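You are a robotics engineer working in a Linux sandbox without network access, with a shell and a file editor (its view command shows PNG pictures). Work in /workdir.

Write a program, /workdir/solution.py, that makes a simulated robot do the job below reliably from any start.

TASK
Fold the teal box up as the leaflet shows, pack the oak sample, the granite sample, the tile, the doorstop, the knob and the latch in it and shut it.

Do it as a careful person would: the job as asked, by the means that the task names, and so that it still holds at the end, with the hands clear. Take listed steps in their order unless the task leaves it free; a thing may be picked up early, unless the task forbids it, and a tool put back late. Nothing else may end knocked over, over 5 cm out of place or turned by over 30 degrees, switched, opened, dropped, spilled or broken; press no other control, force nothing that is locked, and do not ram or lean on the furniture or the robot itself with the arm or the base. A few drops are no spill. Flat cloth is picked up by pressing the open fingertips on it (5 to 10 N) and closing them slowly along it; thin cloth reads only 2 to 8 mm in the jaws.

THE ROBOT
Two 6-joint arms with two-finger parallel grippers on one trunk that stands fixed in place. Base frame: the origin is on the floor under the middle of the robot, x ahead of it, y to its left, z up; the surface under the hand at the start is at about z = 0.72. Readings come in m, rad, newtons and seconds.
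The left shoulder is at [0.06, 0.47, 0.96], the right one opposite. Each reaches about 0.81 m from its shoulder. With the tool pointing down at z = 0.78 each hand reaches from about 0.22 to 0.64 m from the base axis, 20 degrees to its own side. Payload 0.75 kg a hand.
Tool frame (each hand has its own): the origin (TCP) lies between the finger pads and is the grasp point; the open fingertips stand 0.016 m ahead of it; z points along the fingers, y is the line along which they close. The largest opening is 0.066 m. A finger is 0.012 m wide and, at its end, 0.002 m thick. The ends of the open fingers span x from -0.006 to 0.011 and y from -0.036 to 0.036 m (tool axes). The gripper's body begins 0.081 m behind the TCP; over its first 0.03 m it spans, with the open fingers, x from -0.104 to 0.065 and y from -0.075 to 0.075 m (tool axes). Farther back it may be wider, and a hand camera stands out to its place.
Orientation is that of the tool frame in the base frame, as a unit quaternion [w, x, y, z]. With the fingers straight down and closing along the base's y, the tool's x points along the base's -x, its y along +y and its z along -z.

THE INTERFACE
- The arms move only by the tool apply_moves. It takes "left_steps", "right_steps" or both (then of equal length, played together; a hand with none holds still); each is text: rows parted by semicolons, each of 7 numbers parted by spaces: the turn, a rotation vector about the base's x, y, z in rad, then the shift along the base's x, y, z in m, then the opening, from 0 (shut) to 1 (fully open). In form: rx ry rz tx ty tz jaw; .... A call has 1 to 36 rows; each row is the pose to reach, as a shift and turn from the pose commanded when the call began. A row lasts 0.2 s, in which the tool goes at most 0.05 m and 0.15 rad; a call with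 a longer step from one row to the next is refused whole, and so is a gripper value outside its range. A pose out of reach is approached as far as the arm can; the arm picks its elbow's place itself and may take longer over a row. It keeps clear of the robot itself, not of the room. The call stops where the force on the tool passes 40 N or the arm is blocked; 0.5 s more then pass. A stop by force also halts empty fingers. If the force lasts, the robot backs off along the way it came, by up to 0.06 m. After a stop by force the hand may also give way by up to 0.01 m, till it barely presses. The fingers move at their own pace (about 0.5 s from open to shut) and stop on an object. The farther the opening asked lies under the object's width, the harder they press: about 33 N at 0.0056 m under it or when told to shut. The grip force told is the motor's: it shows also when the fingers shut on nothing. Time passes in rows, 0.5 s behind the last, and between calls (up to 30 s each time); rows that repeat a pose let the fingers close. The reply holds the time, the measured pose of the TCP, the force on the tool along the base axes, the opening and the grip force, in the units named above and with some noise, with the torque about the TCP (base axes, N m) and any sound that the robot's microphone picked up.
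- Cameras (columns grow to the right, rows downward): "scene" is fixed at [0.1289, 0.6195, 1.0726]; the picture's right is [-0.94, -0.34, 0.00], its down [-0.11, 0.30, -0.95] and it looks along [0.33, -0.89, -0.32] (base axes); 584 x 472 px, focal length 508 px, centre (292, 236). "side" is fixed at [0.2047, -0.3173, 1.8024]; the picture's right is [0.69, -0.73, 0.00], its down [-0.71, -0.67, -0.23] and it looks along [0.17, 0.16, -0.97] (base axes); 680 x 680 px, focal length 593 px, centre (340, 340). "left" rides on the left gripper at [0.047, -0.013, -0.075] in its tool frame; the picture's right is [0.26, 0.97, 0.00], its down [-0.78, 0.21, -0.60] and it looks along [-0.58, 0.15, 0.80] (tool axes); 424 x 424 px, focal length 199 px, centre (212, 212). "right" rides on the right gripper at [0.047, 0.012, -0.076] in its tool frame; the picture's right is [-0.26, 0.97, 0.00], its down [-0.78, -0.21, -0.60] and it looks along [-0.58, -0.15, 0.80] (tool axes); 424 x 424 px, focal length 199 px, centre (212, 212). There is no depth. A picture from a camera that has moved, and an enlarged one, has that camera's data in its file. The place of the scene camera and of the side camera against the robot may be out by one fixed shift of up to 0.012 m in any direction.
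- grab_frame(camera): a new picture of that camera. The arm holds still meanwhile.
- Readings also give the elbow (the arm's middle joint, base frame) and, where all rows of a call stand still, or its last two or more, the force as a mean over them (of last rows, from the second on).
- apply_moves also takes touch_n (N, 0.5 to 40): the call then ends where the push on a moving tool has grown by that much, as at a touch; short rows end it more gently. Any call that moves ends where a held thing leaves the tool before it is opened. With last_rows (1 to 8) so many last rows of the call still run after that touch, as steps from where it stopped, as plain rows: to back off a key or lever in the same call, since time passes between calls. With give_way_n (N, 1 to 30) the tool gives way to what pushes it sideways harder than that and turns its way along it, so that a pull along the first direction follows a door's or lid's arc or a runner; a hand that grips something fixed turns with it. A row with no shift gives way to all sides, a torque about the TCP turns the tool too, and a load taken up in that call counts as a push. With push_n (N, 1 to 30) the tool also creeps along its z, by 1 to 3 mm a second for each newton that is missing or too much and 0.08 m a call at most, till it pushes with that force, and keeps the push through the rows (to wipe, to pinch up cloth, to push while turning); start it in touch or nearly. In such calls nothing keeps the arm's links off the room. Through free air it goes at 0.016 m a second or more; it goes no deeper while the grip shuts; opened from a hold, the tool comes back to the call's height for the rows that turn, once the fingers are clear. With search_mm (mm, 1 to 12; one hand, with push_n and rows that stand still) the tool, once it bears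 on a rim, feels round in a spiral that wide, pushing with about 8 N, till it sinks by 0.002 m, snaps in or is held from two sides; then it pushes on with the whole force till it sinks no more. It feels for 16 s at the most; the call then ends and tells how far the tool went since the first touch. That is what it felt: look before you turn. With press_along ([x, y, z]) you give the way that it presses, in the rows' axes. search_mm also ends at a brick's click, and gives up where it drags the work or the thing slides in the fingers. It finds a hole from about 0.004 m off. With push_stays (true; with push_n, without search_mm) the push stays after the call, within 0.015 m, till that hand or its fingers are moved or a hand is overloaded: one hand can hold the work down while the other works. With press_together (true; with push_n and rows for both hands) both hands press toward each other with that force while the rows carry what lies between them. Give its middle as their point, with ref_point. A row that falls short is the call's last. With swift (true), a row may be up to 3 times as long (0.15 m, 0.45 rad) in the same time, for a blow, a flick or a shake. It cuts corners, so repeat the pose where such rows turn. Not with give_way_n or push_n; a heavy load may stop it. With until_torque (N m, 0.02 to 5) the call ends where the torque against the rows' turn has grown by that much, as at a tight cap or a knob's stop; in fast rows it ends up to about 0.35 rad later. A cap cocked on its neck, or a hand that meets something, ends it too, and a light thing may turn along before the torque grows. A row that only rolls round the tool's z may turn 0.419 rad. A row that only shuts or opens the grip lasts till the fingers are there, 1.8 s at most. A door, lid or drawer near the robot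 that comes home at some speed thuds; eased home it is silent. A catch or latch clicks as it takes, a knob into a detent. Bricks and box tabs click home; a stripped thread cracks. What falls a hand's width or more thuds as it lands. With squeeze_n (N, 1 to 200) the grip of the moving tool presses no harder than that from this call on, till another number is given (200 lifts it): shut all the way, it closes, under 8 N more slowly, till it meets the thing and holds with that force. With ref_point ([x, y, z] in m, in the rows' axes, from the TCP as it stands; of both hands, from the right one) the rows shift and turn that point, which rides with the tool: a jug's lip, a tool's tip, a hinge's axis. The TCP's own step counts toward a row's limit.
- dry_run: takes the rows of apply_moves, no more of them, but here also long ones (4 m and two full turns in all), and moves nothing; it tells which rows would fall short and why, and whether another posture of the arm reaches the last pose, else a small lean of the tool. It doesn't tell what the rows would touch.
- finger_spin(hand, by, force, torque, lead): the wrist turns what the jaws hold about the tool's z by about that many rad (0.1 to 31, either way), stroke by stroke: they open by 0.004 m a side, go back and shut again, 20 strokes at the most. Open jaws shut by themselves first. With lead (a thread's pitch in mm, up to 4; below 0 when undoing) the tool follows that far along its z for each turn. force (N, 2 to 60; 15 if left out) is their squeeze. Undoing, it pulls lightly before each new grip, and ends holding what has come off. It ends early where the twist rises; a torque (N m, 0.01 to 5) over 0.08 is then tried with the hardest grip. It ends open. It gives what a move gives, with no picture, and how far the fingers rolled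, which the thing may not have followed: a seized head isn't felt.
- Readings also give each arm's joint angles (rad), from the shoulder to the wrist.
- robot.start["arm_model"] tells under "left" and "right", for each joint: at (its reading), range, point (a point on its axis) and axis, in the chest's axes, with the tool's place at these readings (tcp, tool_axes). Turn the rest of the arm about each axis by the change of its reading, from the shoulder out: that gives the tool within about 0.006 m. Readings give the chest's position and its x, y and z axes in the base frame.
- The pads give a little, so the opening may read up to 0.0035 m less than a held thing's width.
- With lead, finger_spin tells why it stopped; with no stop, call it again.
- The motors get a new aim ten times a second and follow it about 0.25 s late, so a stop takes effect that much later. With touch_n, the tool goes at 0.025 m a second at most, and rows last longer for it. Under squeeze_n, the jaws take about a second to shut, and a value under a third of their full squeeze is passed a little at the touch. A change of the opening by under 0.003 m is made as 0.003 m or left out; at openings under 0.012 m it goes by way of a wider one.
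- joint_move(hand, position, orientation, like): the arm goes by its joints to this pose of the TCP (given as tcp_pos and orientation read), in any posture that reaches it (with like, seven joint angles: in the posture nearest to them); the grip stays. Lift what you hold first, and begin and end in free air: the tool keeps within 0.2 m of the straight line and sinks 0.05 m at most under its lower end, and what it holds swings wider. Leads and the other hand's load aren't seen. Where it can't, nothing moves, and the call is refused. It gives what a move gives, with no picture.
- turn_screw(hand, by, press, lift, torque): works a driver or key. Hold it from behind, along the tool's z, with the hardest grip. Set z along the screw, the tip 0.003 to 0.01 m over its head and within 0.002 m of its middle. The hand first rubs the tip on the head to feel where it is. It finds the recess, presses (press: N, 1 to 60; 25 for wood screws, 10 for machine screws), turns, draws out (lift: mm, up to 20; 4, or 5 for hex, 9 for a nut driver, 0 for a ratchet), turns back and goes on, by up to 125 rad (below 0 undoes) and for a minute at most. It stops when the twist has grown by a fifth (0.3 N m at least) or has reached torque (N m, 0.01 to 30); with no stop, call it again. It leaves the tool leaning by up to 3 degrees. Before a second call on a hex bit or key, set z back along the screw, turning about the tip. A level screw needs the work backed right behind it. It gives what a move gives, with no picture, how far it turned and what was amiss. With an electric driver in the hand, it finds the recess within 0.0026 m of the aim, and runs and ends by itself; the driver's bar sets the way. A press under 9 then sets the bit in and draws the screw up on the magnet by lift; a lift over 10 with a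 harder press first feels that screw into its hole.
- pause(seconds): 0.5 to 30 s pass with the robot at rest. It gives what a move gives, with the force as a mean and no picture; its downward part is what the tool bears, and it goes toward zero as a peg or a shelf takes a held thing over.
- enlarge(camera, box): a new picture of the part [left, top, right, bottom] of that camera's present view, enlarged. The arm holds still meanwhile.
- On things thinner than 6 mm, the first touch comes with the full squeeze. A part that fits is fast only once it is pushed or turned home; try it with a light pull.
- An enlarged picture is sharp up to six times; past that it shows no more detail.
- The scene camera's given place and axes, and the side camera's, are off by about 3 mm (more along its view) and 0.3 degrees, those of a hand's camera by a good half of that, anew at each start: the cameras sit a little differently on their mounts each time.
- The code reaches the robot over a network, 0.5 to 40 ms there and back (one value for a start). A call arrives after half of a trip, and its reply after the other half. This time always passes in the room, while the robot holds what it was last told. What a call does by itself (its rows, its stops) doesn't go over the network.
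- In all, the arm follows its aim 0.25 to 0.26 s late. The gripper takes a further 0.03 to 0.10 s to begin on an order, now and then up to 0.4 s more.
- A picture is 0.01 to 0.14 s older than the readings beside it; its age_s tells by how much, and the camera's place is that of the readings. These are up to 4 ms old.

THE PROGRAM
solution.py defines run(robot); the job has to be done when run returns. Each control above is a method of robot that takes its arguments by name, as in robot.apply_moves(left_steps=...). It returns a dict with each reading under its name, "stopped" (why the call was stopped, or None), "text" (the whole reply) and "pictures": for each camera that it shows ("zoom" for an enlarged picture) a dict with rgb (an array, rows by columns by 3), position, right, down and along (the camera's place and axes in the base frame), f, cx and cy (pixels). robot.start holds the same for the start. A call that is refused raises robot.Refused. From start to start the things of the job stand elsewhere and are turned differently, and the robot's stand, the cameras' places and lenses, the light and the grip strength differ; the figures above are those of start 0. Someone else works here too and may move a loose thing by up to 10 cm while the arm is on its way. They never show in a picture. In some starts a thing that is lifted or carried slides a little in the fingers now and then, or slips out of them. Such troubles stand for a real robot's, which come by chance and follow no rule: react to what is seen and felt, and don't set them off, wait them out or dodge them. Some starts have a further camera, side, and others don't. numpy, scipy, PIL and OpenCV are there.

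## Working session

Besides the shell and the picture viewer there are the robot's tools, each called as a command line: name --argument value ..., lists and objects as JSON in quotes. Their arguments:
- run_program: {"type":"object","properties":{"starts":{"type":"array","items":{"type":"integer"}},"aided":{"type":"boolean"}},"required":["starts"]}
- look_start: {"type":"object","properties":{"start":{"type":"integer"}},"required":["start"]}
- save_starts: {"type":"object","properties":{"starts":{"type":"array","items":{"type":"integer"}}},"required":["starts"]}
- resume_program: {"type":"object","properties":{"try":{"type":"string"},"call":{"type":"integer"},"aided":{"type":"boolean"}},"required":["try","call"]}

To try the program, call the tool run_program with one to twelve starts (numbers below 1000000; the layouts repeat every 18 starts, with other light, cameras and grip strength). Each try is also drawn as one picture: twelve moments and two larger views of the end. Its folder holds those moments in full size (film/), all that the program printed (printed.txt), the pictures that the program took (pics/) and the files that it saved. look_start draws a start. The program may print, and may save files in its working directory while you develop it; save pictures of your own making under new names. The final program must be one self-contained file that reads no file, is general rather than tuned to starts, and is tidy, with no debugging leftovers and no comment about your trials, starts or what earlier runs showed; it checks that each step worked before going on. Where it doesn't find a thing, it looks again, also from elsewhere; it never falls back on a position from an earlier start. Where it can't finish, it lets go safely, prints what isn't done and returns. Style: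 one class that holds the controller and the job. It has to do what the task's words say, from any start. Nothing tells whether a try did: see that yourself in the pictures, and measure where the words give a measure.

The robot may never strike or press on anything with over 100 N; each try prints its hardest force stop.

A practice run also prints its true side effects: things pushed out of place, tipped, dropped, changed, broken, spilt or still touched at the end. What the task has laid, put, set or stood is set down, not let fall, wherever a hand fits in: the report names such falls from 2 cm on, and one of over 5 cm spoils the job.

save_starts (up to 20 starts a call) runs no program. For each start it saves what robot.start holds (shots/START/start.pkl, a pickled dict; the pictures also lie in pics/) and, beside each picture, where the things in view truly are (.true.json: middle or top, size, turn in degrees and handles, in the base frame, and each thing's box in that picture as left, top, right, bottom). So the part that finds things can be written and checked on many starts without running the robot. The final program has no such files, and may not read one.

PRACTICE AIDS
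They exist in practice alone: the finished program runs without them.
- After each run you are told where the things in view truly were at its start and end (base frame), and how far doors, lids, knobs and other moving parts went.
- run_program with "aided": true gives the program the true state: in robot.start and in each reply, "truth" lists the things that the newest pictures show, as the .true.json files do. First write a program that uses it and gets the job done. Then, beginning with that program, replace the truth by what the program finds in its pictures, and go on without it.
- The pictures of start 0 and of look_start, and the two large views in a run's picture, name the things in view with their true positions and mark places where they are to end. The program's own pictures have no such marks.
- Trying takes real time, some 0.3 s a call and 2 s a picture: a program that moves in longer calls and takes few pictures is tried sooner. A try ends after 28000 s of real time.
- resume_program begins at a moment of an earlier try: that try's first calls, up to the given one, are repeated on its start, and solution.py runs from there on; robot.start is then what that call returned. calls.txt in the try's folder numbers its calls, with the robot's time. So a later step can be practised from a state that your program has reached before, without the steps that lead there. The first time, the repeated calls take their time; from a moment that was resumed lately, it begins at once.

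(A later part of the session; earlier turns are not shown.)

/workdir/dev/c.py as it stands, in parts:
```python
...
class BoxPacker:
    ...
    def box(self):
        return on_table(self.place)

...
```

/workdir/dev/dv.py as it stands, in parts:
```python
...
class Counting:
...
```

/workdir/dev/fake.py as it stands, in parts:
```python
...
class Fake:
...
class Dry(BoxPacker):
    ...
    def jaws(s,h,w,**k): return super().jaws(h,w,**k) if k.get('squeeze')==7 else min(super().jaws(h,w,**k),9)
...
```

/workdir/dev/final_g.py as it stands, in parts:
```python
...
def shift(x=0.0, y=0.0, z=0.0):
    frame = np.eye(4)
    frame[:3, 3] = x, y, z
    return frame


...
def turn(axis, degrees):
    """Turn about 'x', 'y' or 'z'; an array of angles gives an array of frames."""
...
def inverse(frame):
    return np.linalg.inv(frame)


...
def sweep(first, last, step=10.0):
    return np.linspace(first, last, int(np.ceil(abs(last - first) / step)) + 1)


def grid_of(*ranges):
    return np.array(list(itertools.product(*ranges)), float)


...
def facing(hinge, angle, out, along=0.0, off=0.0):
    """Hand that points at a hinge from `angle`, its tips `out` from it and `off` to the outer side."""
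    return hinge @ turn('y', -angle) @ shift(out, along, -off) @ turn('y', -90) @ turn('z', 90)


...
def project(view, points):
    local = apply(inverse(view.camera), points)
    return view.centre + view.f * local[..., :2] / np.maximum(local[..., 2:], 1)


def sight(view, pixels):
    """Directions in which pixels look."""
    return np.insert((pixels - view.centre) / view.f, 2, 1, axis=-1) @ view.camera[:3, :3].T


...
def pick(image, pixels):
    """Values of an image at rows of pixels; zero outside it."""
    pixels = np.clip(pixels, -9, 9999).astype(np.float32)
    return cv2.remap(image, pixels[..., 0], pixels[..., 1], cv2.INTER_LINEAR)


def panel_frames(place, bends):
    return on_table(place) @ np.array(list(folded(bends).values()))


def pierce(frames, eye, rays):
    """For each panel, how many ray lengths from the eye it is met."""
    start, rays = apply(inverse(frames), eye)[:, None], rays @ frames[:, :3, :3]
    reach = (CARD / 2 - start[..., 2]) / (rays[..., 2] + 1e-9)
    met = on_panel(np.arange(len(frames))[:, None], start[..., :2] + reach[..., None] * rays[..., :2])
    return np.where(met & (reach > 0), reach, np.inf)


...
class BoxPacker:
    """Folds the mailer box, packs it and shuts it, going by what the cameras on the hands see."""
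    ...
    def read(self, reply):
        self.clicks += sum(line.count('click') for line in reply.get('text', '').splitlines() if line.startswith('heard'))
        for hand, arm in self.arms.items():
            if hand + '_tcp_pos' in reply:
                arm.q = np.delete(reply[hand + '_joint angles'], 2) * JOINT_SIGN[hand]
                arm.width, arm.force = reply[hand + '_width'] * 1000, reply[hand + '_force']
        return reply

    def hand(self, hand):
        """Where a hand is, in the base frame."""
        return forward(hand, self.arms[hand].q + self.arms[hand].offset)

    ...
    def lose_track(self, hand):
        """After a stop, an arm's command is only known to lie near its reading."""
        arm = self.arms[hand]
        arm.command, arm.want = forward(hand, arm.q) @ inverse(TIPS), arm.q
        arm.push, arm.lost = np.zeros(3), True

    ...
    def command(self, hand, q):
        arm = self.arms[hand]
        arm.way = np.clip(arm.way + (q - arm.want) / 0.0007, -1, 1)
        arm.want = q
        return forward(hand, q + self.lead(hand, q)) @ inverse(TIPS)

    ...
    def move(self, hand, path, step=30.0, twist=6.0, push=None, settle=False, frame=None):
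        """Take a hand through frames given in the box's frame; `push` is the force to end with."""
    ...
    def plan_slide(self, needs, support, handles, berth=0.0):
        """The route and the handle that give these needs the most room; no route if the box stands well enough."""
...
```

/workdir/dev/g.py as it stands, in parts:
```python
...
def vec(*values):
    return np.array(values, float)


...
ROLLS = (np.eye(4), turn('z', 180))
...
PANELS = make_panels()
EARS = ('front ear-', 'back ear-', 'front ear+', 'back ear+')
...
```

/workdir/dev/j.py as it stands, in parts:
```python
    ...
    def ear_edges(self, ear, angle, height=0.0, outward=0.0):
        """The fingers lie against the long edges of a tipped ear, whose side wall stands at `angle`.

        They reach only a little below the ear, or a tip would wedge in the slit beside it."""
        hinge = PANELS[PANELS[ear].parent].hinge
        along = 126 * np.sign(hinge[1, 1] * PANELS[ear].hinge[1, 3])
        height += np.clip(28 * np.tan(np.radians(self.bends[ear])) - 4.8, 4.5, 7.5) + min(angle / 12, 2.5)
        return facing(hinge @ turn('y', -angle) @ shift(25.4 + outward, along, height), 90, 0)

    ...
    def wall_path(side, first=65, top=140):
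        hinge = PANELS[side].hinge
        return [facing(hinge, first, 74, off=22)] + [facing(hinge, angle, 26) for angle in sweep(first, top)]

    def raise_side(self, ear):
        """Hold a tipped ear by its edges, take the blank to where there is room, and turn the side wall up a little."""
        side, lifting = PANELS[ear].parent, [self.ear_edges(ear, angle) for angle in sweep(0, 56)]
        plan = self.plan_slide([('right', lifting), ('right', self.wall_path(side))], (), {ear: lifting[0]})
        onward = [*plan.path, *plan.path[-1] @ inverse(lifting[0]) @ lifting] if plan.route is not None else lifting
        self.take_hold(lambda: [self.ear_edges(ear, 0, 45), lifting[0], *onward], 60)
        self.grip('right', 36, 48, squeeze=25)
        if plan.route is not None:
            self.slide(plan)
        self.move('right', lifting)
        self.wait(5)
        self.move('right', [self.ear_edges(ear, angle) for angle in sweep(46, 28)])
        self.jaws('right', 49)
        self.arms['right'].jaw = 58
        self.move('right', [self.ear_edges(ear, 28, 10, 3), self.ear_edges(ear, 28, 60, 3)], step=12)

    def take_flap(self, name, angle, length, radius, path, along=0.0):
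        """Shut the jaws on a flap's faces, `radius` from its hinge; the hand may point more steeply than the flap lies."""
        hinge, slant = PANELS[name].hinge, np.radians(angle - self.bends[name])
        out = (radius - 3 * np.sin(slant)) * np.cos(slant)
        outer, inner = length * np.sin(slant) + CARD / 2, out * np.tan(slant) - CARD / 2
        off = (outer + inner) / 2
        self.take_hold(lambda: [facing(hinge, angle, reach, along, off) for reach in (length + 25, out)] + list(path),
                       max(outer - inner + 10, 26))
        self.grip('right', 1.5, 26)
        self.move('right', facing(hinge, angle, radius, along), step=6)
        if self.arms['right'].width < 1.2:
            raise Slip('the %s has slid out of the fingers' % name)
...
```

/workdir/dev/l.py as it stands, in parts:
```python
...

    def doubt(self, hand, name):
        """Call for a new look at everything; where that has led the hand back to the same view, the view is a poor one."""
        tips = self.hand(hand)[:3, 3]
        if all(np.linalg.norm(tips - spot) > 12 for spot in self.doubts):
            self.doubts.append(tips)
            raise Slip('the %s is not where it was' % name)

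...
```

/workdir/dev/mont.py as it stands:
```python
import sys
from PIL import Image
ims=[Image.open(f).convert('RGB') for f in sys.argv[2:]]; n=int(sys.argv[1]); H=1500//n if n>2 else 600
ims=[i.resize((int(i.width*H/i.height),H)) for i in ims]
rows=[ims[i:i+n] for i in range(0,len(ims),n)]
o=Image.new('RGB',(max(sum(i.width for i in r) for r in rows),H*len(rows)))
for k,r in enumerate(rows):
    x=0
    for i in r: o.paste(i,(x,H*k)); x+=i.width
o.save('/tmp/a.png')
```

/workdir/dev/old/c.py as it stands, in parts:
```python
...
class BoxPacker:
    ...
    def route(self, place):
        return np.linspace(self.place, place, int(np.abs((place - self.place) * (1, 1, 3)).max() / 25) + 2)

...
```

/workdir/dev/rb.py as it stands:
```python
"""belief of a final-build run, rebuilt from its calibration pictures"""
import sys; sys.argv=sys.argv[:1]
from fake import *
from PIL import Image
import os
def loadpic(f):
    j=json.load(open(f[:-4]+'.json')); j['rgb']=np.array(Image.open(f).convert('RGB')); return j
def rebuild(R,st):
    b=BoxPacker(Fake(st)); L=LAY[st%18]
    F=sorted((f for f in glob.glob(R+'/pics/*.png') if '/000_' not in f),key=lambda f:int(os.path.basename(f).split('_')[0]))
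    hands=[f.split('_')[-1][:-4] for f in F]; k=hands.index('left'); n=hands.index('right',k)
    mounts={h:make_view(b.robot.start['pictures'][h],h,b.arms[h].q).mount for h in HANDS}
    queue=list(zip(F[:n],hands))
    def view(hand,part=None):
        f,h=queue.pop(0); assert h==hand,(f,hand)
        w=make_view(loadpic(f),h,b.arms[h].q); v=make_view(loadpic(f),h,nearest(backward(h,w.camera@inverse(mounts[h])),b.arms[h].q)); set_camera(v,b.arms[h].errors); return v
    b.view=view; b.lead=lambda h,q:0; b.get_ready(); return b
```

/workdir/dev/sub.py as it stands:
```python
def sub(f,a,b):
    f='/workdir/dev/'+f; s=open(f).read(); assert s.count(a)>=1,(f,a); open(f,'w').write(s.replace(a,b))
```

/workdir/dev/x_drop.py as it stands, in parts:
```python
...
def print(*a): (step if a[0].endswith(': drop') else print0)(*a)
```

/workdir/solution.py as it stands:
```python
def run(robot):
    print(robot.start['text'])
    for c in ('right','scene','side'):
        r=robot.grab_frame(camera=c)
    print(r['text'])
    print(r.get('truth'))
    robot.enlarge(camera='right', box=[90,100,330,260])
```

```bash
cd /workdir; for r in 117 118 119; do grep -E "right_(tcp|orient|force|width)" runs/${r}_start207/printed.txt | tr '\n' ' '; echo; done; python3 dev/mont.py 3 runs/11[789]_start207/pics/*_zoom.png  runs/11[789]_start207/pics/*_scene.png; cat dev/s.py; grep -n "place_from" dev/p.py
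```

```text
right_tcp_pos: [0.4289, -0.1774, 0.7386] right_orientation: [-0.006, 0.872, -0.49, 0.0] right_force: [-4.2, -2.1, 3.0] right_width: 0.0423 
right_tcp_pos: [0.5001, -0.1789, 0.7478] right_orientation: [0.273, -0.55, 0.696, -0.373] right_force: [1.1, 0.0, 4.6] right_width: 0.0423 
right_tcp_pos: [0.5204, -0.1863, 0.7469] right_orientation: [0.142, -0.604, 0.761, -0.19] right_force: [-3.9, -3.5, 1.0] right_width: 0.0423 

    # ------------------------------------------------------------ shutting
    def bend_flap(self, path, back):
        """Bend a flap of the lid far over, hold it there, and let it come back along a second path."""
        self.make_room([('right', path())])
        frames = self.take_hold(path, 34)
        self.grip('right', 1.5, 9)
        self.move('right', frames[2:], twist=7)
        self.wait(25)
        self.move('right', back, twist=7)
        self.jaws('right', 26)
        self.move('right', back[-1] @ shift(z=-45))

    @staticmethod
    def wing_grip(wing, back, angle, lid=-2.0):
        """The hand comes along a wing's hinge from the lid's end; toward the end it turns, to keep off the lid."""
        hinge = crease(wing, {'back': back, 'lid': lid})
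        way = -np.sign(PANELS[wing].hinge[1, 1])
        return facing(hinge, angle, 33, way * 57) @ turn('y', -way * (87 - angle / 11))

    def wing_path(self, wing):
        rest = self.bends[wing]
        first = self.wing_grip(wing, self.bends['back'], rest, self.bends['lid'])
        first[:3, :3] = self.wing_grip(wing, 28, rest)[:3, :3]
        return [first @ shift(z=-50), first] + [self.wing_grip(wing, 35, angle) for angle in sweep(rest, 168)]

    def bend_wing(self, wing):
        back = [self.wing_grip(wing, 35, angle) for angle in sweep(150, 95)] + [self.wing_grip(wing, 22, 95)]
        self.make_room([('right', path) for path in (*map(self.wing_path, WINGS), self.tuck_path())])
        self.bend_flap(lambda: self.wing_path(wing), back)

    def tuck_path(self):
        rest = max(self.bends['tuck'], 15)
        first, hinge = facing(crease('tuck', self.bends), rest, 20), crease('tuck', {'back': 24})
        return [first @ shift(z=-50), first] + [facing(hinge, angle, 20) for angle in sweep(rest, 126)]

    def bend_tuck(self):
        self.bend_flap(self.tuck_path, [facing(crease('tuck', {'back': 24}), angle, 20) for angle in sweep(120, 75)])

    @staticmethod
    def on_lid(back, lid, out, angle, off, width=0.0):
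        """The hand points from `angle`, with a fingertip `off` the lid's outer face and `out` from its hinge."""
        tip = crease('lid', {'back': back}) @ turn('y', -lid) @ shift(out, 0, -CARD / 2 - off)
        return facing(shift(0, tip[1, 3], tip[2, 3]) @ turn('z', -90), angle, 0, off=-width / 2)

    def fork_path(self, lid):
        return [self.on_lid(90, max(lid + more, least), out, max(lid + more, least) + lean, off, FORK)
                for more, least, out, lean, off in FORKING]

    def tuck_in(self, path):
        """One finger draws the tuck flap in behind the front wall, while the other presses the lid shut."""
        for part in (path[:1], path[1:-2], path[-2], path[-1]):
            self.move('right', part, step=10, twist=4)
            if (self.hand('right') - self.aim('right'))[2, 3] > 12:
                raise Slip('a flap of the lid has caught on a wall')
        self.move('right', path[-1], push=6)
        self.move('right', shift(y=5) @ path[-1], step=2)
        self.wait(15)
        self.move('right', shift(z=80) @ path[-1], push=0)

    def spread_side(self, side):
        """Lean a side wall outward, to make way for a wing."""
        rooms = {key: self.room('right', self.box @ [handle @ shift(z=-50), handle])
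                 for key, handle in self.handles().items() if key[0] == side}
        if rooms and max(rooms.values()) > 0:
            with self.holding_side(max(rooms, key=rooms.get), ()):
                self.wait(1)

    def swing_lid(self):
        """Push the back wall up and the lid over, so that its wings slide down inside the side walls, and shut it."""
        swing, fork = [self.on_lid(*key, 2) for key in SWINGING], self.fork_path(66)[1:]
        for side in SIDES if self.attempt else ():
            self.spread_side(side)
        self.make_room([('right', swing + fork)])
        self.look_for_things()
        if self.things:
            raise Slip('the lid would not clear the ' + ' and the '.join(self.things))
        self.watch()
        self.approach('right', swing + fork, 0)
        before = self.place_from('left')
        if np.linalg.norm((before - self.place)[:2]) > 14:
            raise Slip('the box is not where it was')
        self.move('right', swing[1:-2], step=15, twist=5)
        self.bends.update(back=90, lid=50)
        pushed = np.linalg.norm((self.place_from('left') - before)[:2])
        if pushed + gap(self.hand('right'), self.aim('right'))[0] > 16:
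            self.move('right', swing[-4:-7:-1], step=15, twist=5)
            self.bends.update(back=35, lid=15)
            raise Slip('a wing has caught on a side wall')
        self.move('right', swing[-2:], step=15, twist=5)
        self.arms['right'].jaw = FORK
        self.move('right', self.on_lid(90, 66, 182, 66, 1, FORK), step=10)
        self.tuck_in(fork)

    def press_lid(self):
        """Shut a lid that stands ajar."""
        self.approach('right', self.fork_path(min(self.bends['lid'], 70)), FORK)
        self.glance('right')
        self.tuck_in(self.fork_path(min(self.bends['lid'], 70))[1:])

    # ------------------------------------------------------------ the job
    def next_step(self):
        """What is to be done next, with what, and the bends that it should leave; none once the box is shut."""
        bends = self.bends
        if bends['back'] > 70 and bends['lid'] > 52:
            shut = bends['back'] + bends['lid'] > 177 and bends['tuck'] > 40
            return None if shut else (self.press_lid, (), SHUT)
        flat = [ear for ear in EARS if bends[PANELS[ear].parent] < 70]
        if flat:
            ear = max(flat, key=lambda name: bends[name] + bends[PANELS[name].parent])
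            side = PANELS[ear].parent
            if bends[side] > RAISED:
                return self.stand_side, (side,), {side: 82, ear: bends[ear]}
            if bends[ear] > TIPPED:
                return self.raise_side, (ear,), {side: 24, ear: bends[ear]}
            ear = self.handiest_ear(flat)
            return self.tip_ear, (ear,), {ear: 23}
        if bends['front'] < 75:
            return self.front_step()
        if not self.locked:
            return self.lock_front, (), LOCKED
        if bends['back'] + 0.8 * bends['lid'] < 7:
            return self.start_back, (), {'back': 15, 'lid': -2}
        if not self.squared and self.tries['lock front', (), len(self.packed)] < 3:
            return self.lock_front, (), LOCKED
        if self.things:
            return self.pack, (), None
        for wing in WINGS:
            if bends[wing] < 85 - 2 * self.tries['bend wing', (wing,), len(KINDS)] and bends['tuck'] < 40:
                return self.bend_wing, (wing,), {wing: 85, 'back': 21, 'lid': -3, 'tuck': min(bends['tuck'], 74) - 5}
        if bends['tuck'] < 55:
            return self.bend_tuck, (), {'tuck': 74, 'back': 21, 'lid': -3}
        return self.swing_lid, (), SHUT

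    def front_step(self):
        bends = self.bends
        if bends['rim'] + bends['inner'] > 35 and bends['front'] > 20:
            return self.roll_in, (), LOCKED
        if bends['front'] > 33:
            return self.curl_rim, (), {'front': 43, 'rim': 52}
        if bends['front'] > RAISED:
            return self.raise_front, (), {'front': 44, 'rim': 2, 'front ear+': 88, 'front ear-': 88}
        for mark in '-+':
            ears = tuple(ear for ear in EARS if ear[-1] == mark and bends[ear] < 75)
            if ears:
                return self.turn_ears, ears, {'side' + mark: 82, **dict.fromkeys(ears, 89)}
        return self.start_front, (), {'front': 25, 'front ear-': 88, 'side-': 82}

    def perform(self, action, arguments, bends):
        """Do one step and look at what came of it."""
        try:
            action(*arguments)
            if bends or not self.things:
                self.survey(bends)
            return
        except (Slip, self.robot.Refused) as trouble:
            print('%s did not work: %s' % (action.__name__.replace('_', ' '), trouble))
        for _ in range(3):
            with contextlib.suppress(Slip, self.robot.Refused):
                self.let_go()
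                self.survey(bends)
                if self.handling or action == self.pack:
                    self.look_for_things()
                    self.handling = False
                return
        raise Stuck('the hands do not get to where they can see the box')

    def work(self):
        try:
            self.get_ready()
            while step := self.next_step():
                task = step[0].__name__.replace('_', ' '), step[1], len(self.packed)
                self.attempt = self.tries[task]
                self.tries[task] += 1
                if self.attempt >= MOST_TRIES:
                    raise Stuck('%s keeps failing' % task[0])
                self.perform(*step)
            print('The box is folded, packed and shut.')
        except (Stuck, Slip, self.robot.Refused) as trouble:
            left = [name for name in KINDS if name not in self.packed]
            print('Not done (%s): the box is %s; not packed: %s.' % (
                trouble, 'not shut' if self.locked else 'neither folded up nor shut', ', '.join(left) or 'nothing'))
            self.let_go()
        for hand in HANDS:
            with contextlib.suppress(Slip, self.robot.Refused):
                self.park(hand)
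```

View /tmp/a.png

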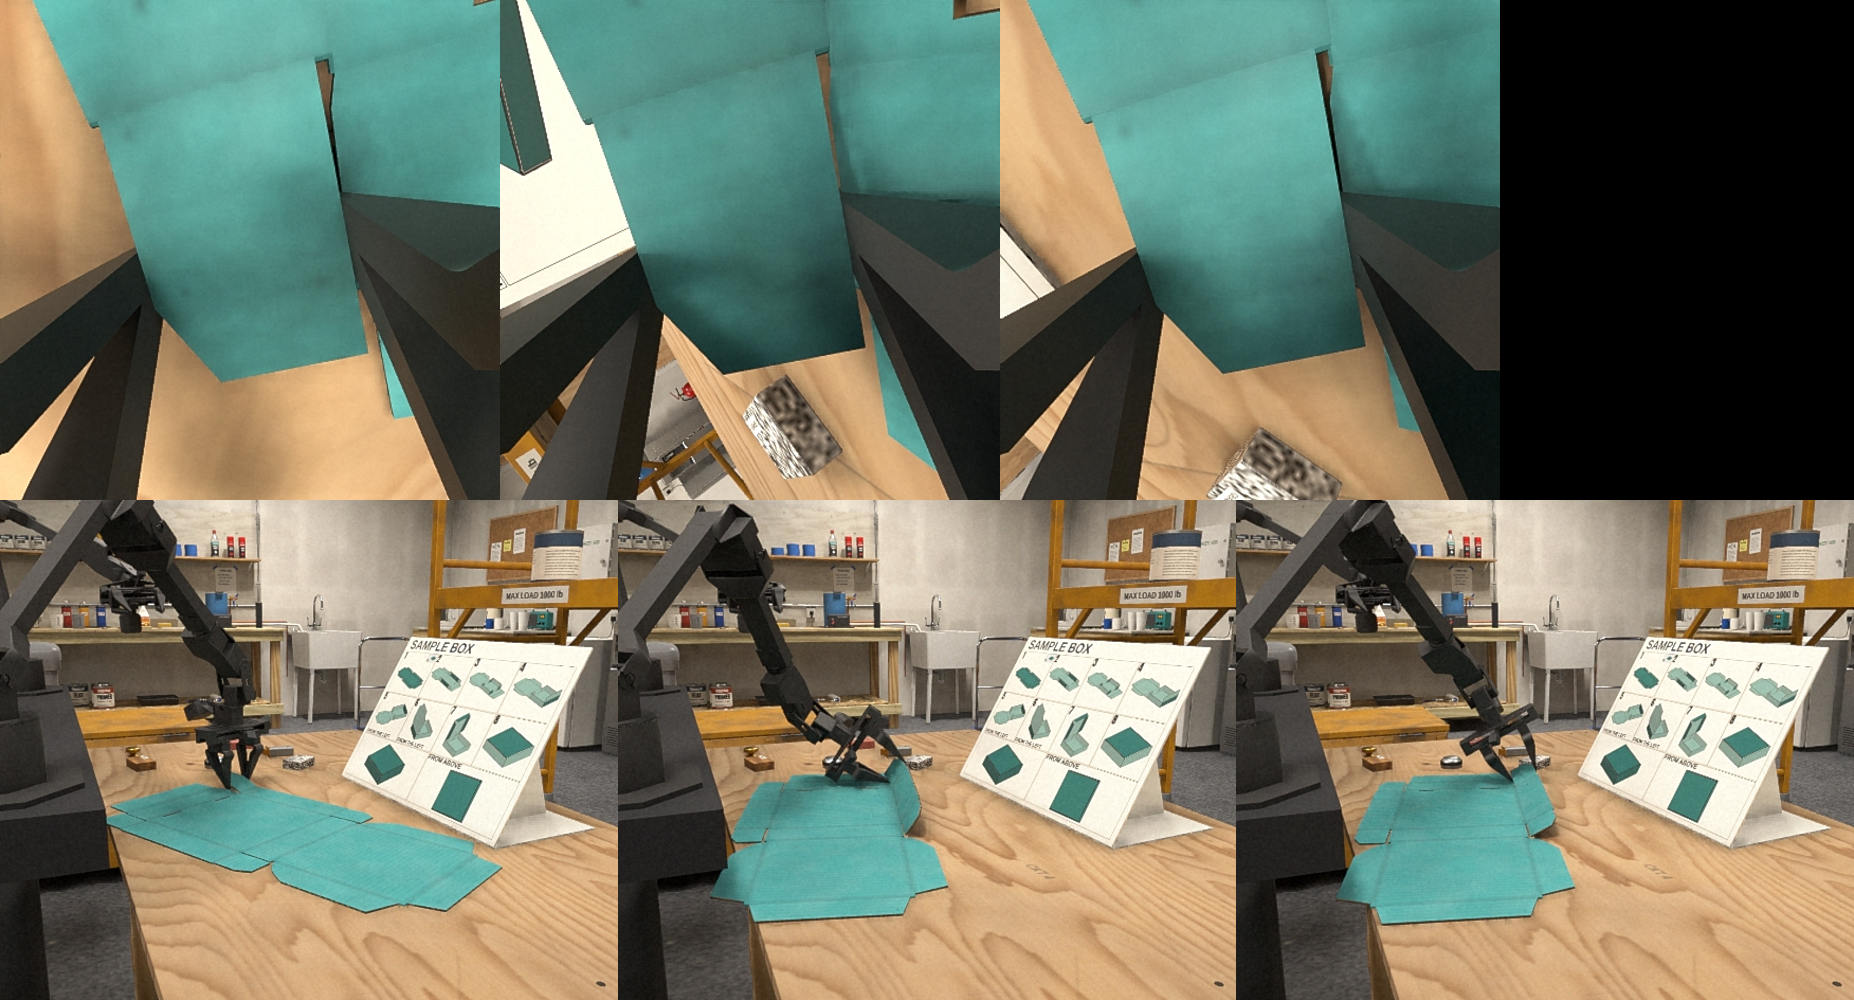

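```bash
cd /workdir/dev; sed -n 1,125p v.py
```

```text
# ---------------------------------------------------------------- seeing the box
NAMES = list(PANELS)
MAP_CORNER, MAP_SCALE = vec(-150, -390), 2


def make_maps():
    """A picture of each panel in the flat blank."""
    maps = np.zeros((len(PANELS), 600 * MAP_SCALE, 300 * MAP_SCALE), np.uint8)
    for picture, panel in zip(maps, PANELS.values()):
        cv2.fillPoly(picture, [np.round((panel.outline - MAP_CORNER) * MAP_SCALE).astype(np.int32)], 1)
    return maps > 0


MAPS = make_maps()


def on_panel(index, points):
    cells = np.clip((points - MAP_CORNER) * MAP_SCALE + 0.5, 0, vec(*MAPS.shape[:0:-1]) - 1).astype(int)
    return MAPS[index, cells[..., 1], cells[..., 0]]


def make_edges(step=5.0):
    """Points round every panel: their panel, the way out of it, and whether the card is cut there or creased."""
    rows = []
    for index, (name, panel) in enumerate(PANELS.items()):
        joined = [i for i, other in enumerate(NAMES) if other == panel.parent or PANELS[other].parent == name]
        for a, b in zip(panel.outline, np.roll(panel.outline, -1, 0)):
            length = np.linalg.norm(b - a)
            out, count = vec(b[1] - a[1], a[0] - b[0]) / length, round(length / step)
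            for share in (np.arange(count) + 0.5) / max(count, 1):
                point = a + share * (b - a)
                rows.append((index, (*point, CARD / 2), (*out, 0), not on_panel(joined, point + 1.2 * out).any()))
    return SimpleNamespace(**dict(zip(('panel', 'point', 'out', 'cut'), map(np.array, zip(*rows)))))


def carries(name, other):
    return other is not None and (name == other or carries(name, PANELS[other].parent))


EDGES = make_edges()
CARRIES = np.array([[carries(name, other) for name in NAMES] for other in NAMES])


def make_view(picture, hand, q):
    """A hand camera's picture, with where it shows teal card (1), wood (-1) or something else (0)."""
    image = cv2.GaussianBlur(picture['rgb'].astype(np.float32), (0, 0), 0.6)
    red, green, blue = cv2.split(image)
    teal = (green - red) / (green + red + 20)
    wood = ((red - blue) / (red + blue + 20) > 0.13) & (red > 55)
    camera = np.eye(4)
    camera[:3] = np.c_[picture['right'], picture['down'], picture['along'], np.multiply(picture['position'], 1000)]
    return SimpleNamespace(hand=hand, q=q, image=image, teal=teal, tint=green - red,
                           shows=((teal > 0.11) & (green > 35)).astype(np.float32) - wood,
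                           mount=inverse(forward(hand, q)) @ camera, camera=camera,
                           f=picture['f'], centre=vec(picture['cx'], picture['cy']) - 0.5)


def set_camera(view, errors):
    """Place a view's camera by its arm's errors: six joint offsets, then the mount's shift and turn."""
    view.camera = forward(view.hand, view.q + errors[:6]) @ view.mount @ shift(*errors[6:9]) @ spin(errors[9:])


def project(view, points):
    local = apply(inverse(view.camera), points)
    return view.centre + view.f * local[..., :2] / np.maximum(local[..., 2:], 1)


def sight(view, pixels):
    """Directions in which pixels look."""
    return np.insert((pixels - view.centre) / view.f, 2, 1, axis=-1) @ view.camera[:3, :3].T


def on_level(view, pixels, height=0.0):
    """Where pixels look at a level this high over the table."""
    rays = sight(view, pixels)
    return view.camera[:3, 3] + rays * (TABLE + height - view.camera[2, 3]) / np.minimum(rays[..., 2:], -1e-3)


def pick(image, pixels):
    """Values of an image at rows of pixels; zero outside it."""
    pixels = np.clip(pixels, -9, 9999).astype(np.float32)
    return cv2.remap(image, pixels[..., 0], pixels[..., 1], cv2.INTER_LINEAR)


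def panel_frames(place, bends):
    return on_table(place) @ np.array(list(folded(bends).values()))


def pierce(frames, eye, rays):
    """For each panel, how many ray lengths from the eye it is met."""
    start, rays = apply(inverse(frames), eye)[:, None], rays @ frames[:, :3, :3]
    reach = (CARD / 2 - start[..., 2]) / (rays[..., 2] + 1e-9)
    met = on_panel(np.arange(len(frames))[:, None], start[..., :2] + reach[..., None] * rays[..., :2])
    return np.where(met & (reach > 0), reach, np.inf)


def teal_edges(view, frames, inside=True):
    """Where teal should end in a view: at the box's outline and, with `inside`, at the cut edges before it."""
    eye, turns = view.camera[:3, 3], frames[EDGES.panel, :3, :3]
    points = np.einsum('nij,nj->ni', turns, EDGES.point) + frames[EDGES.panel, :3, 3]
    out, up = np.einsum('nij,nj->ni', turns, EDGES.out), turns[..., 2]
    toward = (eye - points) / np.linalg.norm(eye - points, axis=1, keepdims=True)
    facing_us = (up * toward).sum(1)
    points = points + CARD / 2 * np.sign(facing_us)[:, None] * up
    pixels = project(view, points)
    along = project(view, points + np.cross(up, out)) - pixels
    scale = np.linalg.norm(along, axis=1) + 1e-9
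    normals = along[:, ::-1] * (1, -1) / scale[:, None]
    normals *= np.sign(((project(view, points + out) - pixels) * normals).sum(1))[:, None]
    hiding = pierce(frames, eye, points - eye)
    hiding[EDGES.panel, np.arange(len(points))] = np.inf
    seen = (hiding.min(0) > 0.98) & (np.abs(facing_us) > 0.08) \
        & np.all((pixels > 3) & (pixels < vec(*view.teal.shape[::-1]) - 4), axis=1)
    outline = np.isinf(pierce(frames, eye, sight(view, pixels + (2 + 2 * scale[:, None]) * normals)).min(0))
    lined = EDGES.cut & (CARD * scale * (out * toward).sum(1) > 0.6)
    keep = seen & (outline | inside & lined)
    return SimpleNamespace(panel=EDGES.panel[keep], points=points[keep], pixels=pixels[keep], normals=normals[keep],
                           outline=outline[keep], scale=scale[keep])


def edge_offsets(view, edges, reach):
    """How many pixels outward from each expected edge the teal does end, and where that could be told."""
    steps = np.arange(-reach - 2.5, reach + 2.6, 0.5)
```

```bash
cd /workdir/dev; python3 - <<'E'
from sub import sub
sub('j.py','''        They reach only a little below the ear, or a tip would wedge in the slit beside it."""''','''        They reach only a little below the ear and do not weigh on it, or a tip would wedge in the slit beside it."""''')
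sub('j.py','''        return facing(hinge @ turn('y', -angle) @ shift(25.4 + outward, along, height), 90, 0)''','''        return shift(z=min(angle / 9, 3)) @ facing(hinge @ turn('y', -angle) @ shift(25.4 + outward, along, height), 90, 0)''')
sub('j.py','''        self.jaws('right', 49)
        self.arms['right'].jaw = 58
        self.move('right', [self.ear_edges(ear, 28, 10, 3), self.ear_edges(ear, 28, 60, 3)], step=12)
''','''        self.jaws('right', 49)
        self.leave_ear(ear)

    def leave_ear(self, ear):
        """Draw back from an ear's edges; if the blank comes along, put it down and lever the fingertip out of the slit."""
        self.arms['right'].jaw = 58
        for lean in (56, 62, None):
            self.move('right', self.ear_edges(ear, 28, 14, 3), step=12)
            near = self.card_at_tips('right')
            self.move('right', self.ear_edges(ear, 28, 60, 3), step=12)
            if np.mean(self.card_at_tips('right') != near) > 0.07 or lean is None:
                return
            self.move('right', [self.ear_edges(ear, angle, -4, 5) for angle in sweep(28, lean)], step=12)
            self.move('right', self.ear_edges(ear, lean, 14, 9), step=6)
''')
sub('l.py','''    def doubt(self, hand, name):''','''    def card_at_tips(self, hand):
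        """Where a hand's camera shows card round the fingertips."""
        view, steps = self.view(hand), range(-70, 71, 2)
        return pick(view.shows, project(view, self.hand(hand)[:3, 3]) + grid_of(steps, steps)[None]) > 0

    def doubt(self, hand, name):''')
E
cat fake.py | head -60; cat > t70.py <<'E'
from rb import *
import pickle,zlib,base64
b=rebuild('/workdir/runs/115_start207',207)
print(b.place,b.arms['right'].errors)
b.bends['front ear+']=21.
ear='front ear+'; lifting=[b.ear_edges(ear,a) for a in sweep(0,56)]
b.place=vec(387,-356,28)
plan=b.plan_slide([('right', lifting), ('right', b.wall_path('side+'))], (), {ear: lifting[0]}); print(plan.route[-1],plan.room)
keep={k:v for k,v in b.__dict__.items() if k not in('robot','view','lead')}
open('/tmp/st207.txt','wb').write(base64.b64encode(zlib.compress(pickle.dumps(keep))))
# synthetic change for a free hand
arm=b.arms['right']
for ear in EARS:
  for roll in ROLLS:
    out=[]
    for eb,sb in((14,20),(24,26)):
        bends=dict.fromkeys(PANELS,0.); bends[ear]=eb; bends[PANELS[ear].parent]=sb; b.bends=dict(bends); b.bends[ear]=22
        M=[]
        for h in (14,60):
            H=b.box@b.ear_edges(ear,28,h,3)@roll
            v=SimpleNamespace(camera=H@arm.lens['mount'],f=arm.lens['f'],centre=arm.lens['centre'])
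            px=project(v,H[:3,3])+grid_of(range(-70,71,2),range(-70,71,2))
            M.append(np.isfinite(pierce(panel_frames(b.place,bends),v.camera[:3,3],sight(v,px)).min(0))&~(pick(arm.fingers.astype(np.float32),px[None])[0]>0.5))
        out.append(np.mean(M[0]!=M[1]))
    print(ear,roll[0,0],np.round(out,3))
E
./mk final; python3 t70.py
```

```text
"""kinematic stand-in with perfect sight: checks the planning on all layouts"""
import traceback,sys,pickle,numpy as np,time,json,glob
exec(compile(''.join(open('/workdir/dev/'+f).read() for f in 'g.py v.py w.py i.py c.py l.py j.py p.py s.py'.split()),'all','exec'))
np.set_printoptions(precision=0,suppress=True,linewidth=200)
LAY=pickle.load(open('/workdir/dev/layouts.pkl','rb'))
def nearest(postures, like):
    postures = like + (postures - like + np.pi) % (2 * np.pi) - np.pi
    far = np.abs(postures - like).sum(-1, keepdims=True)
    return np.where(far[0] <= far[1], postures[0], postures[1])
class Fake:
    Refused=ZeroDivisionError
    def __init__(s,st):
        s.start=pickle.load(open(f'/workdir/shots/{st%18}/start.pkl','rb')); s.r=dict(s.start); s.n=0; s.rows=0; s.limit=set()
        s.T={h:forward(h,np.delete(s.r[h+'_joint angles'],2)*JOINT_SIGN[h])@inverse(TIPS) for h in HANDS}; s.r['stopped']=None; s.r['text']=''
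    def set(s,h,T):
        q=nearest(backward(h,T@TIPS),np.delete(s.r[h+'_joint angles'],2)*JOINT_SIGN[h]); s.r[h+'_joint angles']=np.insert(q*JOINT_SIGN[h],2,0); s.T[h]=T
        for j in np.flatnonzero((q<JOINT_LOW)|(q>JOINT_HIGH)): s.limit.add(h[0]+str(j+1)+':'+[x.name for x in traceback.extract_stack() if x.filename=='all'][-3])
    def apply_moves(s,**k):
        s.n+=1
        for h in HANDS:
            if h+'_steps' in k:
                T0=s.T[h]
                for row in k[h+'_steps'].split(';'):
                    s.rows+=1; v=np.array(row.split(),float); T=spin(v[:3])@T0; T[:3,3]=T0[:3,3]+v[3:6]*1e3; s.set(h,T); s.r[h+'_width']=max(v[6]*.0659,.058)
        return dict(s.r)
    def joint_move(s,hand,position,orientation,like):
        T=np.eye(4); T[:3,:3]=Rotation.from_quat(np.roll(orientation,-1)).as_matrix(); T[:3,3]=np.array(position)*1e3; s.r[hand+'_joint angles']=like; s.set(hand,T); return dict(s.r)
    def pause(s,**k): return dict(s.r)
class Dry(BoxPacker):
    def get_ready(s):
        L=LAY[s.st%18]; s.place=L['place'].copy(); s.things={n:p.copy() for n,p in L['things'].items()}; s.leaflet=on_table(L['leaflet']); s.table=L['table']; s.clicks=2; s.log=[]
        s.rng=np.random.default_rng(s.st)
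        if s.st>=18:
            s.place+=s.rng.normal(0,(5,4,.5)); s.leaflet=s.leaflet@shift(*s.rng.normal(0,(5,10)))
            for a in s.arms.values(): a.offset=s.rng.normal(0,.02,6)*(.7,.7,.7,1.3,1,1.3)
            for e in EARS: s.tries['tip ear',(e,),0]=int(s.rng.random()<.25)
        for h in HANDS: s.park(h)
    def survey(s,expected=None):
        s.bends.update({k:v+(s.st>=18)*s.rng.uniform(-2.5,2.5) for k,v in (expected or {}).items()}); s.place=s.place+(s.st>=18)*s.rng.normal(0,(2,3,.6)); s.watch(); s.overlook('right',apply(s.box,vec(0,-50,0)))
    def check_box(s,*a,**k): return s.state()
    def settle(s,h): pass
    def place_from(s,h): return s.place
    def jaws(s,h,w,**k): return super().jaws(h,w,**k) if k.get('squeeze')==7 else min(super().jaws(h,w,**k),9)
    def grip(s,*a,**k): pass
    def lead(s,h,q): return 0
    def spot(s,h,n): return s.things[n]
    def look_for_things(s): pass
    def approach(s,hand,path,width,frame=None,rolls=ROLLS,**k):
        r=s.room(hand,(s.box if frame is None else frame)@np.array(path),rolls)
        if frame is None: s.least=min(s.least,r)
        super().approach(hand,path,width,frame,rolls,**k)
    def slide(s,p): s.slid=True; super().slide(p)
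    def move_thing(s,p):
        if not hasattr(p,'width'): s.log.append('%s:%s DRAG l%d/%d k0'%(p.name[:3],p.hand[0],np.degrees(np.arccos(-p.take[2,2])).round(),np.linalg.norm(p.goal-s.things[p.name]))); return super().move_thing(p)
        s.log.append('%s:%s%s%s l%d/%d'%(p.name[:3],p.hand[0],'' if s.in_tray(p.goal) else ' FETCH',' LONG'*(p.width==60),np.degrees(np.arccos(-p.take[2,2])).round(),np.degrees(np.arccos(-p.put[2,2])).round())); super().move_thing(p)
    def perform(s,a,args,b):
        s.least=99; p=s.place.copy(); s.slid=False; s.robot.limit=set()
        try: a(*args)
        except Slip as e: print(s.st,s.log,'FAIL',a.__name__,args,e,'room',round(s.least),s.place); raise SystemExit
        s.survey(b)
[ 381. -354.   29.] [-0. -0.  0. -0.  0.  0.  1. -0.  3.  0.  0.  0.]
[ 390. -280.  -24.] 26.786424696583477
front ear- 1.0 [0. 0.]
front ear- -1.0 [0. 0.]
back ear- 1.0 [0. 0.]
back ear- -1.0 [0. 0.]
front ear+ 1.0 [0. 0.]
front ear+ -1.0 [0. 0.]
back ear+ 1.0 [0. 0.]
back ear+ -1.0 [0. 0.]
```

```bash
cd /workdir/dev; grep -n -A12 "^def finger_mask" i.py w.py v.py | cut -c1-170; grep -n -A8 "^def prepare" i.py | cut -c1-170; grep -n "^def folded" -A10 g.py
```

```text
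w.py:39:def finger_mask(grey):
w.py-40-    dark = cv2.morphologyEx((grey < 0.5 * np.median(grey[:100])).astype(np.uint8), cv2.MORPH_OPEN, np.ones((3, 3)))
w.py-41-    dark[:130] = 0
w.py-42-    return cv2.dilate(dark, np.ones((3, 3))) > 0
w.py-43-
w.py-44-
w.py-45-def mount_shift(view, grey):
w.py-46-    """How far a hand camera sits from where it is said to, told by the corners of the open fingertips."""
w.py-47-    corners = apply(inverse(view.mount), FINGER_CORNERS)
w.py-48-    rows, offsets = [], []
w.py-49-    steps = np.arange(-18, 18, 0.25)
w.py-50-    for corner, inward in zip(corners, (1, -1)):
w.py-51-        pixels = view.centre + view.f * corner[:2] / corner[2] + grid_of(steps, steps)
64:def prepare(view, fingers):
65-    view.colours, view.fingers = colours(view), fingers
66-    other = (view.colours[GREY] + view.colours[YELLOW] > 0.5) | fingers
67-    other = cv2.morphologyEx(other.astype(np.uint8), cv2.MORPH_OPEN, np.ones((3, 3)))
68-    labels = cv2.connectedComponents(np.pad(other, 1, constant_values=1))[1][1:-1, 1:-1]
69-    view.known = cv2.erode((labels != 1).astype(np.float32), np.ones((5, 5)), borderValue=0)
70-    return view
71-
72-
240:def folded(bends):
241-    """For each panel, the frame that takes its flat outline to where these bends put it."""
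242-    frames = {}
243-    for name, panel in PANELS.items():
244-        own = panel.hinge @ turn('y', -bends.get(name, 0.0)) @ panel.unhinge
245-        frames[name] = frames[panel.parent] @ own if panel.parent else own
246-    return frames
247-
248-
249-def crease(name, bends):
250-    """Frame of a panel's hinge, fixed to its parent."""
```

```bash
cd /workdir/dev; cat > t71.py <<'E'
from rb import *
import pickle,zlib,base64
np.set_printoptions(precision=3)
b=BoxPacker(Fake(207)); b.__dict__.update(pickle.loads(zlib.decompress(base64.b64decode(open('/tmp/st207.txt').read()))))
arm=b.arms['right']; print(arm.errors)
for ear in EARS:
  for roll in ROLLS:
    out=[]
    for eb,sb in((14,20),(24,26)):
        bends=dict.fromkeys(PANELS,0.); bends[ear]=eb; bends[PANELS[ear].parent]=sb; b.bends=dict(bends); b.bends[ear]=22
        M=[]
        for h in (14,60):
            H=b.box@b.ear_edges(ear,28,h,3)@roll
            v=SimpleNamespace(camera=H@arm.lens['mount'],f=arm.lens['f'],centre=arm.lens['centre'])
            px=project(v,H[:3,3])+grid_of(range(-70,71,2),range(-70,71,2))
            M.append(np.isfinite(pierce(panel_frames(b.place,bends),v.camera[:3,3],sight(v,px)).min(0))&~(pick(arm.fingers.astype(np.float32),px[None])[0]>0.5))
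        out.append(np.mean(M[0]!=M[1]))
    print(ear,roll[0,0],np.round(out,3))
E
python3 t71.py
cat > tr.py <<'E'

def run(robot):
    b=Dev(Counting(robot,0)); b.__dict__.update(pickle.loads(zlib.decompress(base64.b64decode(ST)))); b.read(robot.start)
    ear='front ear+'; arm=b.arms['right']
    for h in HANDS: b.lose_track(h); b.arms[h].jaw=b.arms[h].width
    arm.way=vec(0,-1,-1,0,0,0); arm.command=b.command('right',arm.q)
    for roll in ROLLS:
        B=b.hand('right')@inverse(b.ear_edges(ear,28,60,3)@roll)
        if B[2,2]>0.95: arm.roll=roll; b.place=vec(*B[:2,3],np.degrees(np.arctan2(B[1,0],B[0,0]))); print(b.place,B[2,3])
    M=[]; f=b.card_at_tips
    def g(h):
        M.append(f(h))
        if len(M)%2==0: print('change %.3f'%np.mean(M[-1]!=M[-2]), b.tbox['centre'])
        return M[-1]
    b.card_at_tips=g
    b.leave_ear(ear)
    robot.grab_frame(camera='scene')
E
./mk dev none; echo "ST='$(cat /tmp/st207.txt)'" >> ../solution.py; cat tr.py >> ../solution.py
```

```text
[-0.002 -0.013  0.011 -0.014  0.015  0.054  1.143 -0.18   2.632  0.002  0.     0.002]
front ear- 1.0 [0.136 0.133]
front ear- -1.0 [0.101 0.117]
back ear- 1.0 [0.077 0.104]
back ear- -1.0 [0.165 0.164]
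front ear+ 1.0 [0.056 0.095]
front ear+ -1.0 [0.197 0.213]
back ear+ 1.0 [0.103 0.077]
back ear+ -1.0 [0.116 0.136]
```

resume_program --try "115_start207" --call 81 --aided true

```text
start 207: the program ran to its end; ended at 175 s after 5 calls; force stops 0; side effects: none; picture: runs/120_start207/film.png
truly, at the start (base frame, m): teal box middle [0.384, -0.353, 0.721], turned -151.0 degrees; oak sample middle [0.293, 0.035, 0.729], turned 102.0 degrees; teal box inside top [0.385, -0.355, 0.723], turned -151.0 degrees; granite sample middle [0.595, -0.075, 0.729], turned 37.0 degrees; tile middle [0.54, 0.15, 0.729], turned -178.0 degrees; doorstop middle [0.435, -0.013, 0.731], turned 130.0 degrees; knob middle [0.291, 0.142, 0.731], turned 3.0 degrees; latch middle [0.59, 0.037, 0.73], turned 172.0 degrees; teal box front wall middle [0.323, -0.243, 0.721], turned to -0.0 degrees (shut 90.0, open 0.0); teal box wall top middle [0.309, -0.219, 0.721], turned to -0.0 degrees (shut 90.0, open 0.0); teal box inner wall middle [0.296, -0.195, 0.721], turned to 0.0 degrees (shut 90.0, open 0.0); teal box left front ear middle [0.428, -0.183, 0.721], turned to -0.0 degrees (shut 90.0, open 0.0); teal box left side middle [0.49, -0.294, 0.721], turned to 0.0 degrees (shut 90.0, open 0.0); teal box right front ear middle [0.216, -0.301, 0.721], turned to -0.0 degrees (shut 90.0, open 0.0); teal box right side middle [0.278, -0.412, 0.721], turned to 0.0 degrees (shut 90.0, open 0.0); teal box back wall middle [0.446, -0.464, 0.721], turned to -0.0 degrees (shut 90.0, open 0.0)
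truly, at the end (base frame, m): teal box middle [0.365, -0.288, 0.722], turned 165.0 degrees; oak sample middle [0.293, 0.035, 0.729], turned 102.0 degrees; teal box inside top [0.365, -0.29, 0.723], turned 165.0 degrees; granite sample middle [0.595, -0.075, 0.729], turned 37.0 degrees; tile middle [0.54, 0.15, 0.729], turned -178.0 degrees; doorstop middle [0.435, -0.013, 0.731], turned 130.0 degrees; knob middle [0.291, 0.142, 0.731], turned 3.0 degrees; latch middle [0.59, 0.037, 0.73], turned 172.0 degrees; teal box left front ear middle [0.509, -0.196, 0.741], turned to 19.4 degrees (shut 90.0, open 0.0); teal box front wall middle [0.398, -0.166, 0.722], turned to -0.7 degrees (shut 90.0, open 0.0); teal box wall top middle [0.405, -0.139, 0.722], turned to 1.0 degrees (shut 90.0, open 0.0); teal box inner wall middle [0.412, -0.112, 0.722], turned to 0.5 degrees (shut 90.0, open 0.0); teal box left side middle [0.481, -0.318, 0.731], turned to 23.1 degrees (shut 90.0, open 0.0); teal box right front ear middle [0.281, -0.134, 0.723], turned to -0.0 degrees (shut 90.0, open 0.0); teal box right side middle [0.248, -0.257, 0.722], turned to 1.2 degrees (shut 90.0, open 0.0); teal box left back ear middle [0.448, -0.44, 0.731], turned to 0.4 degrees (shut 90.0, open 0.0)
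truly, parts that move: teal box front wall turns from 90 (shut) to 0 (open) degrees: -0 at the start, -3.1 to -0 on the way, -0.7 at the end; teal box wall top turns from 90 (shut) to 0 (open) degrees: -0 at the start, -0 to 1 on the way, 1 at the end; teal box inner wall turns from 90 (shut) to 0 (open) degrees: 0 at the start, 0 to 0.5 on the way, 0.5 at the end; teal box left front ear turns from 90 (shut) to 0 (open) degrees: -0 at the start, -0 to 19.5 on the way, 19.4 at the end; teal box left side turns from 90 (shut) to 0 (open) degrees: 0 at the start, 0 to 23.1 on the way, 23.1 at the end; teal box right front ear turns from 90 (shut) to 0 (open) degrees: -0 at the start, -0 to -0 on the way, -0 at the end; teal box right side turns from 90 (shut) to 0 (open) degrees: 0 at the start, 0 to 1.2 on the way, 1.2 at the end; teal box back wall turns from 90 (shut) to 0 (open) degrees: -0 at the start, -0 to -0 on the way, -0 at the end
0 [ 378.6 -279.4  -15.8] 716.4932514259494
0 change 0.241 [0.365, -0.288, 0.722]
```

```bash
cd /workdir/dev; cat > tr.py <<'E'

def run(robot):
    b=Dev(Counting(robot,0)); b.__dict__.update(pickle.loads(zlib.decompress(base64.b64decode(ST)))); b.read(robot.start)
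    ear='front ear+'; arm=b.arms['right']
    for h in HANDS: b.lose_track(h); b.arms[h].jaw=b.arms[h].width
    arm.jaw=0; arm.way=vec(0,-1,-1,0,0,0); arm.command=b.command('right',arm.q)
    for roll in ROLLS:
        B=b.hand('right')@inverse(b.ear_edges(ear,56)@roll)
        if B[2,2]>0.95: arm.roll=roll; b.place=vec(*B[:2,3],np.degrees(np.arctan2(B[1,0],B[0,0]))); print(b.place,B[2,3])
    M=[]; f=b.card_at_tips
    def g(h):
        M.append(f(h))
        if len(M)%2==0: print('change %.3f'%np.mean(M[-1]!=M[-2]), b.tbox['centre'],b.tb.get(ear),b.tb.get('front'))
        return M[-1]
    b.card_at_tips=g
    b.move('right',shift(z=-3)@b.ear_edges(ear,56),push=6)
    b.move('right',[shift(z=-3)@b.ear_edges(ear,a) for a in sweep(46,20)],push=6)
    b.move('right',[shift(z=-3)@b.ear_edges(ear,28)],push=0)
    b.jaws('right',49)
    b.leave_ear(ear)
    robot.grab_frame(camera='scene')
E
./mk dev none; echo "ST='$(cat /tmp/st207.txt)'" >> ../solution.py; cat tr.py >> ../solution.py
```

```text
(no output)
```

resume_program --try "115_start207" --call 78 --aided true

```text
start 207: the program ran to its end; ended at 192 s after 21 calls; force stops 0; side effects: sb box front is still touched; sb box left front ear is still touched; picture: runs/121_start207/film.png
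truly, at the start (base frame, m): teal box middle [0.384, -0.353, 0.721], turned -151.0 degrees; oak sample middle [0.293, 0.035, 0.729], turned 102.0 degrees; teal box inside top [0.385, -0.355, 0.723], turned -151.0 degrees; granite sample middle [0.595, -0.075, 0.729], turned 37.0 degrees; tile middle [0.54, 0.15, 0.729], turned -178.0 degrees; doorstop middle [0.435, -0.013, 0.731], turned 130.0 degrees; knob middle [0.291, 0.142, 0.731], turned 3.0 degrees; latch middle [0.59, 0.037, 0.73], turned 172.0 degrees; teal box front wall middle [0.323, -0.243, 0.721], turned to -0.0 degrees (shut 90.0, open 0.0); teal box wall top middle [0.309, -0.219, 0.721], turned to -0.0 degrees (shut 90.0, open 0.0); teal box inner wall middle [0.296, -0.195, 0.721], turned to 0.0 degrees (shut 90.0, open 0.0); teal box left front ear middle [0.428, -0.183, 0.721], turned to -0.0 degrees (shut 90.0, open 0.0); teal box left side middle [0.49, -0.294, 0.721], turned to 0.0 degrees (shut 90.0, open 0.0); teal box right front ear middle [0.216, -0.301, 0.721], turned to -0.0 degrees (shut 90.0, open 0.0); teal box right side middle [0.278, -0.412, 0.721], turned to 0.0 degrees (shut 90.0, open 0.0); teal box back wall middle [0.446, -0.464, 0.721], turned to -0.0 degrees (shut 90.0, open 0.0)
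truly, at the end (base frame, m): teal box middle [0.347, -0.296, 0.744], turned 170.0 degrees; oak sample middle [0.293, 0.035, 0.729], turned 102.0 degrees; teal box inside top [0.347, -0.297, 0.745], turned 170.0 degrees; granite sample middle [0.595, -0.075, 0.729], turned 37.0 degrees; tile middle [0.54, 0.15, 0.729], turned -178.0 degrees; doorstop middle [0.435, -0.013, 0.731], turned 130.0 degrees; knob middle [0.291, 0.142, 0.731], turned 3.0 degrees; latch middle [0.59, 0.037, 0.73], turned 172.0 degrees; teal box left front ear middle [0.481, -0.193, 0.779], turned to 16.8 degrees (shut 90.0, open 0.0); teal box front wall middle [0.369, -0.171, 0.751], turned to -2.7 degrees (shut 90.0, open 0.0); teal box wall top middle [0.374, -0.144, 0.752], turned to 0.3 degrees (shut 90.0, open 0.0); teal box inner wall middle [0.379, -0.117, 0.752], turned to 0.5 degrees (shut 90.0, open 0.0); teal box left side middle [0.463, -0.317, 0.764], turned to 23.2 degrees (shut 90.0, open 0.0); teal box right front ear middle [0.25, -0.149, 0.742], turned to 0.3 degrees (shut 90.0, open 0.0); teal box left back ear middle [0.441, -0.441, 0.756], turned to 0.1 degrees (shut 90.0, open 0.0); teal box right side middle [0.228, -0.274, 0.734], turned to 1.1 degrees (shut 90.0, open 0.0)
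truly, parts that move: teal box front wall turns from 90 (shut) to 0 (open) degrees: -0 at the start, -2.7 to 0.1 on the way, -2.7 at the end; teal box wall top turns from 90 (shut) to 0 (open) degrees: -0 at the start, -0 to 0.8 on the way, 0.3 at the end; teal box inner wall turns from 90 (shut) to 0 (open) degrees: 0 at the start, 0 to 0.5 on the way, 0.5 at the end; teal box left front ear turns from 90 (shut) to 0 (open) degrees: -0 at the start, -0 to 20.8 on the way, 16.8 at the end; teal box left side turns from 90 (shut) to 0 (open) degrees: 0 at the start, 0 to 56.2 on the way, 23.2 at the end; teal box right front ear turns from 90 (shut) to 0 (open) degrees: -0 at the start, -0 to 0.3 on the way, 0.3 at the end; teal box right side turns from 90 (shut) to 0 (open) degrees: 0 at the start, 0 to 1.2 on the way, 1.1 at the end; teal box back wall turns from 90 (shut) to 0 (open) degrees: -0 at the start, -0 to -0 on the way, -0 at the end
0 [ 378.6 -279.5  -16. ] 714.8553379200843
0 change 0.020 [0.347, -0.294, 0.744] 14.8 -2.7
0 change 0.020 [0.348, -0.295, 0.744] 15.9 -2.6
0 change 0.021 [0.347, -0.296, 0.744] 16.8 -2.7
```

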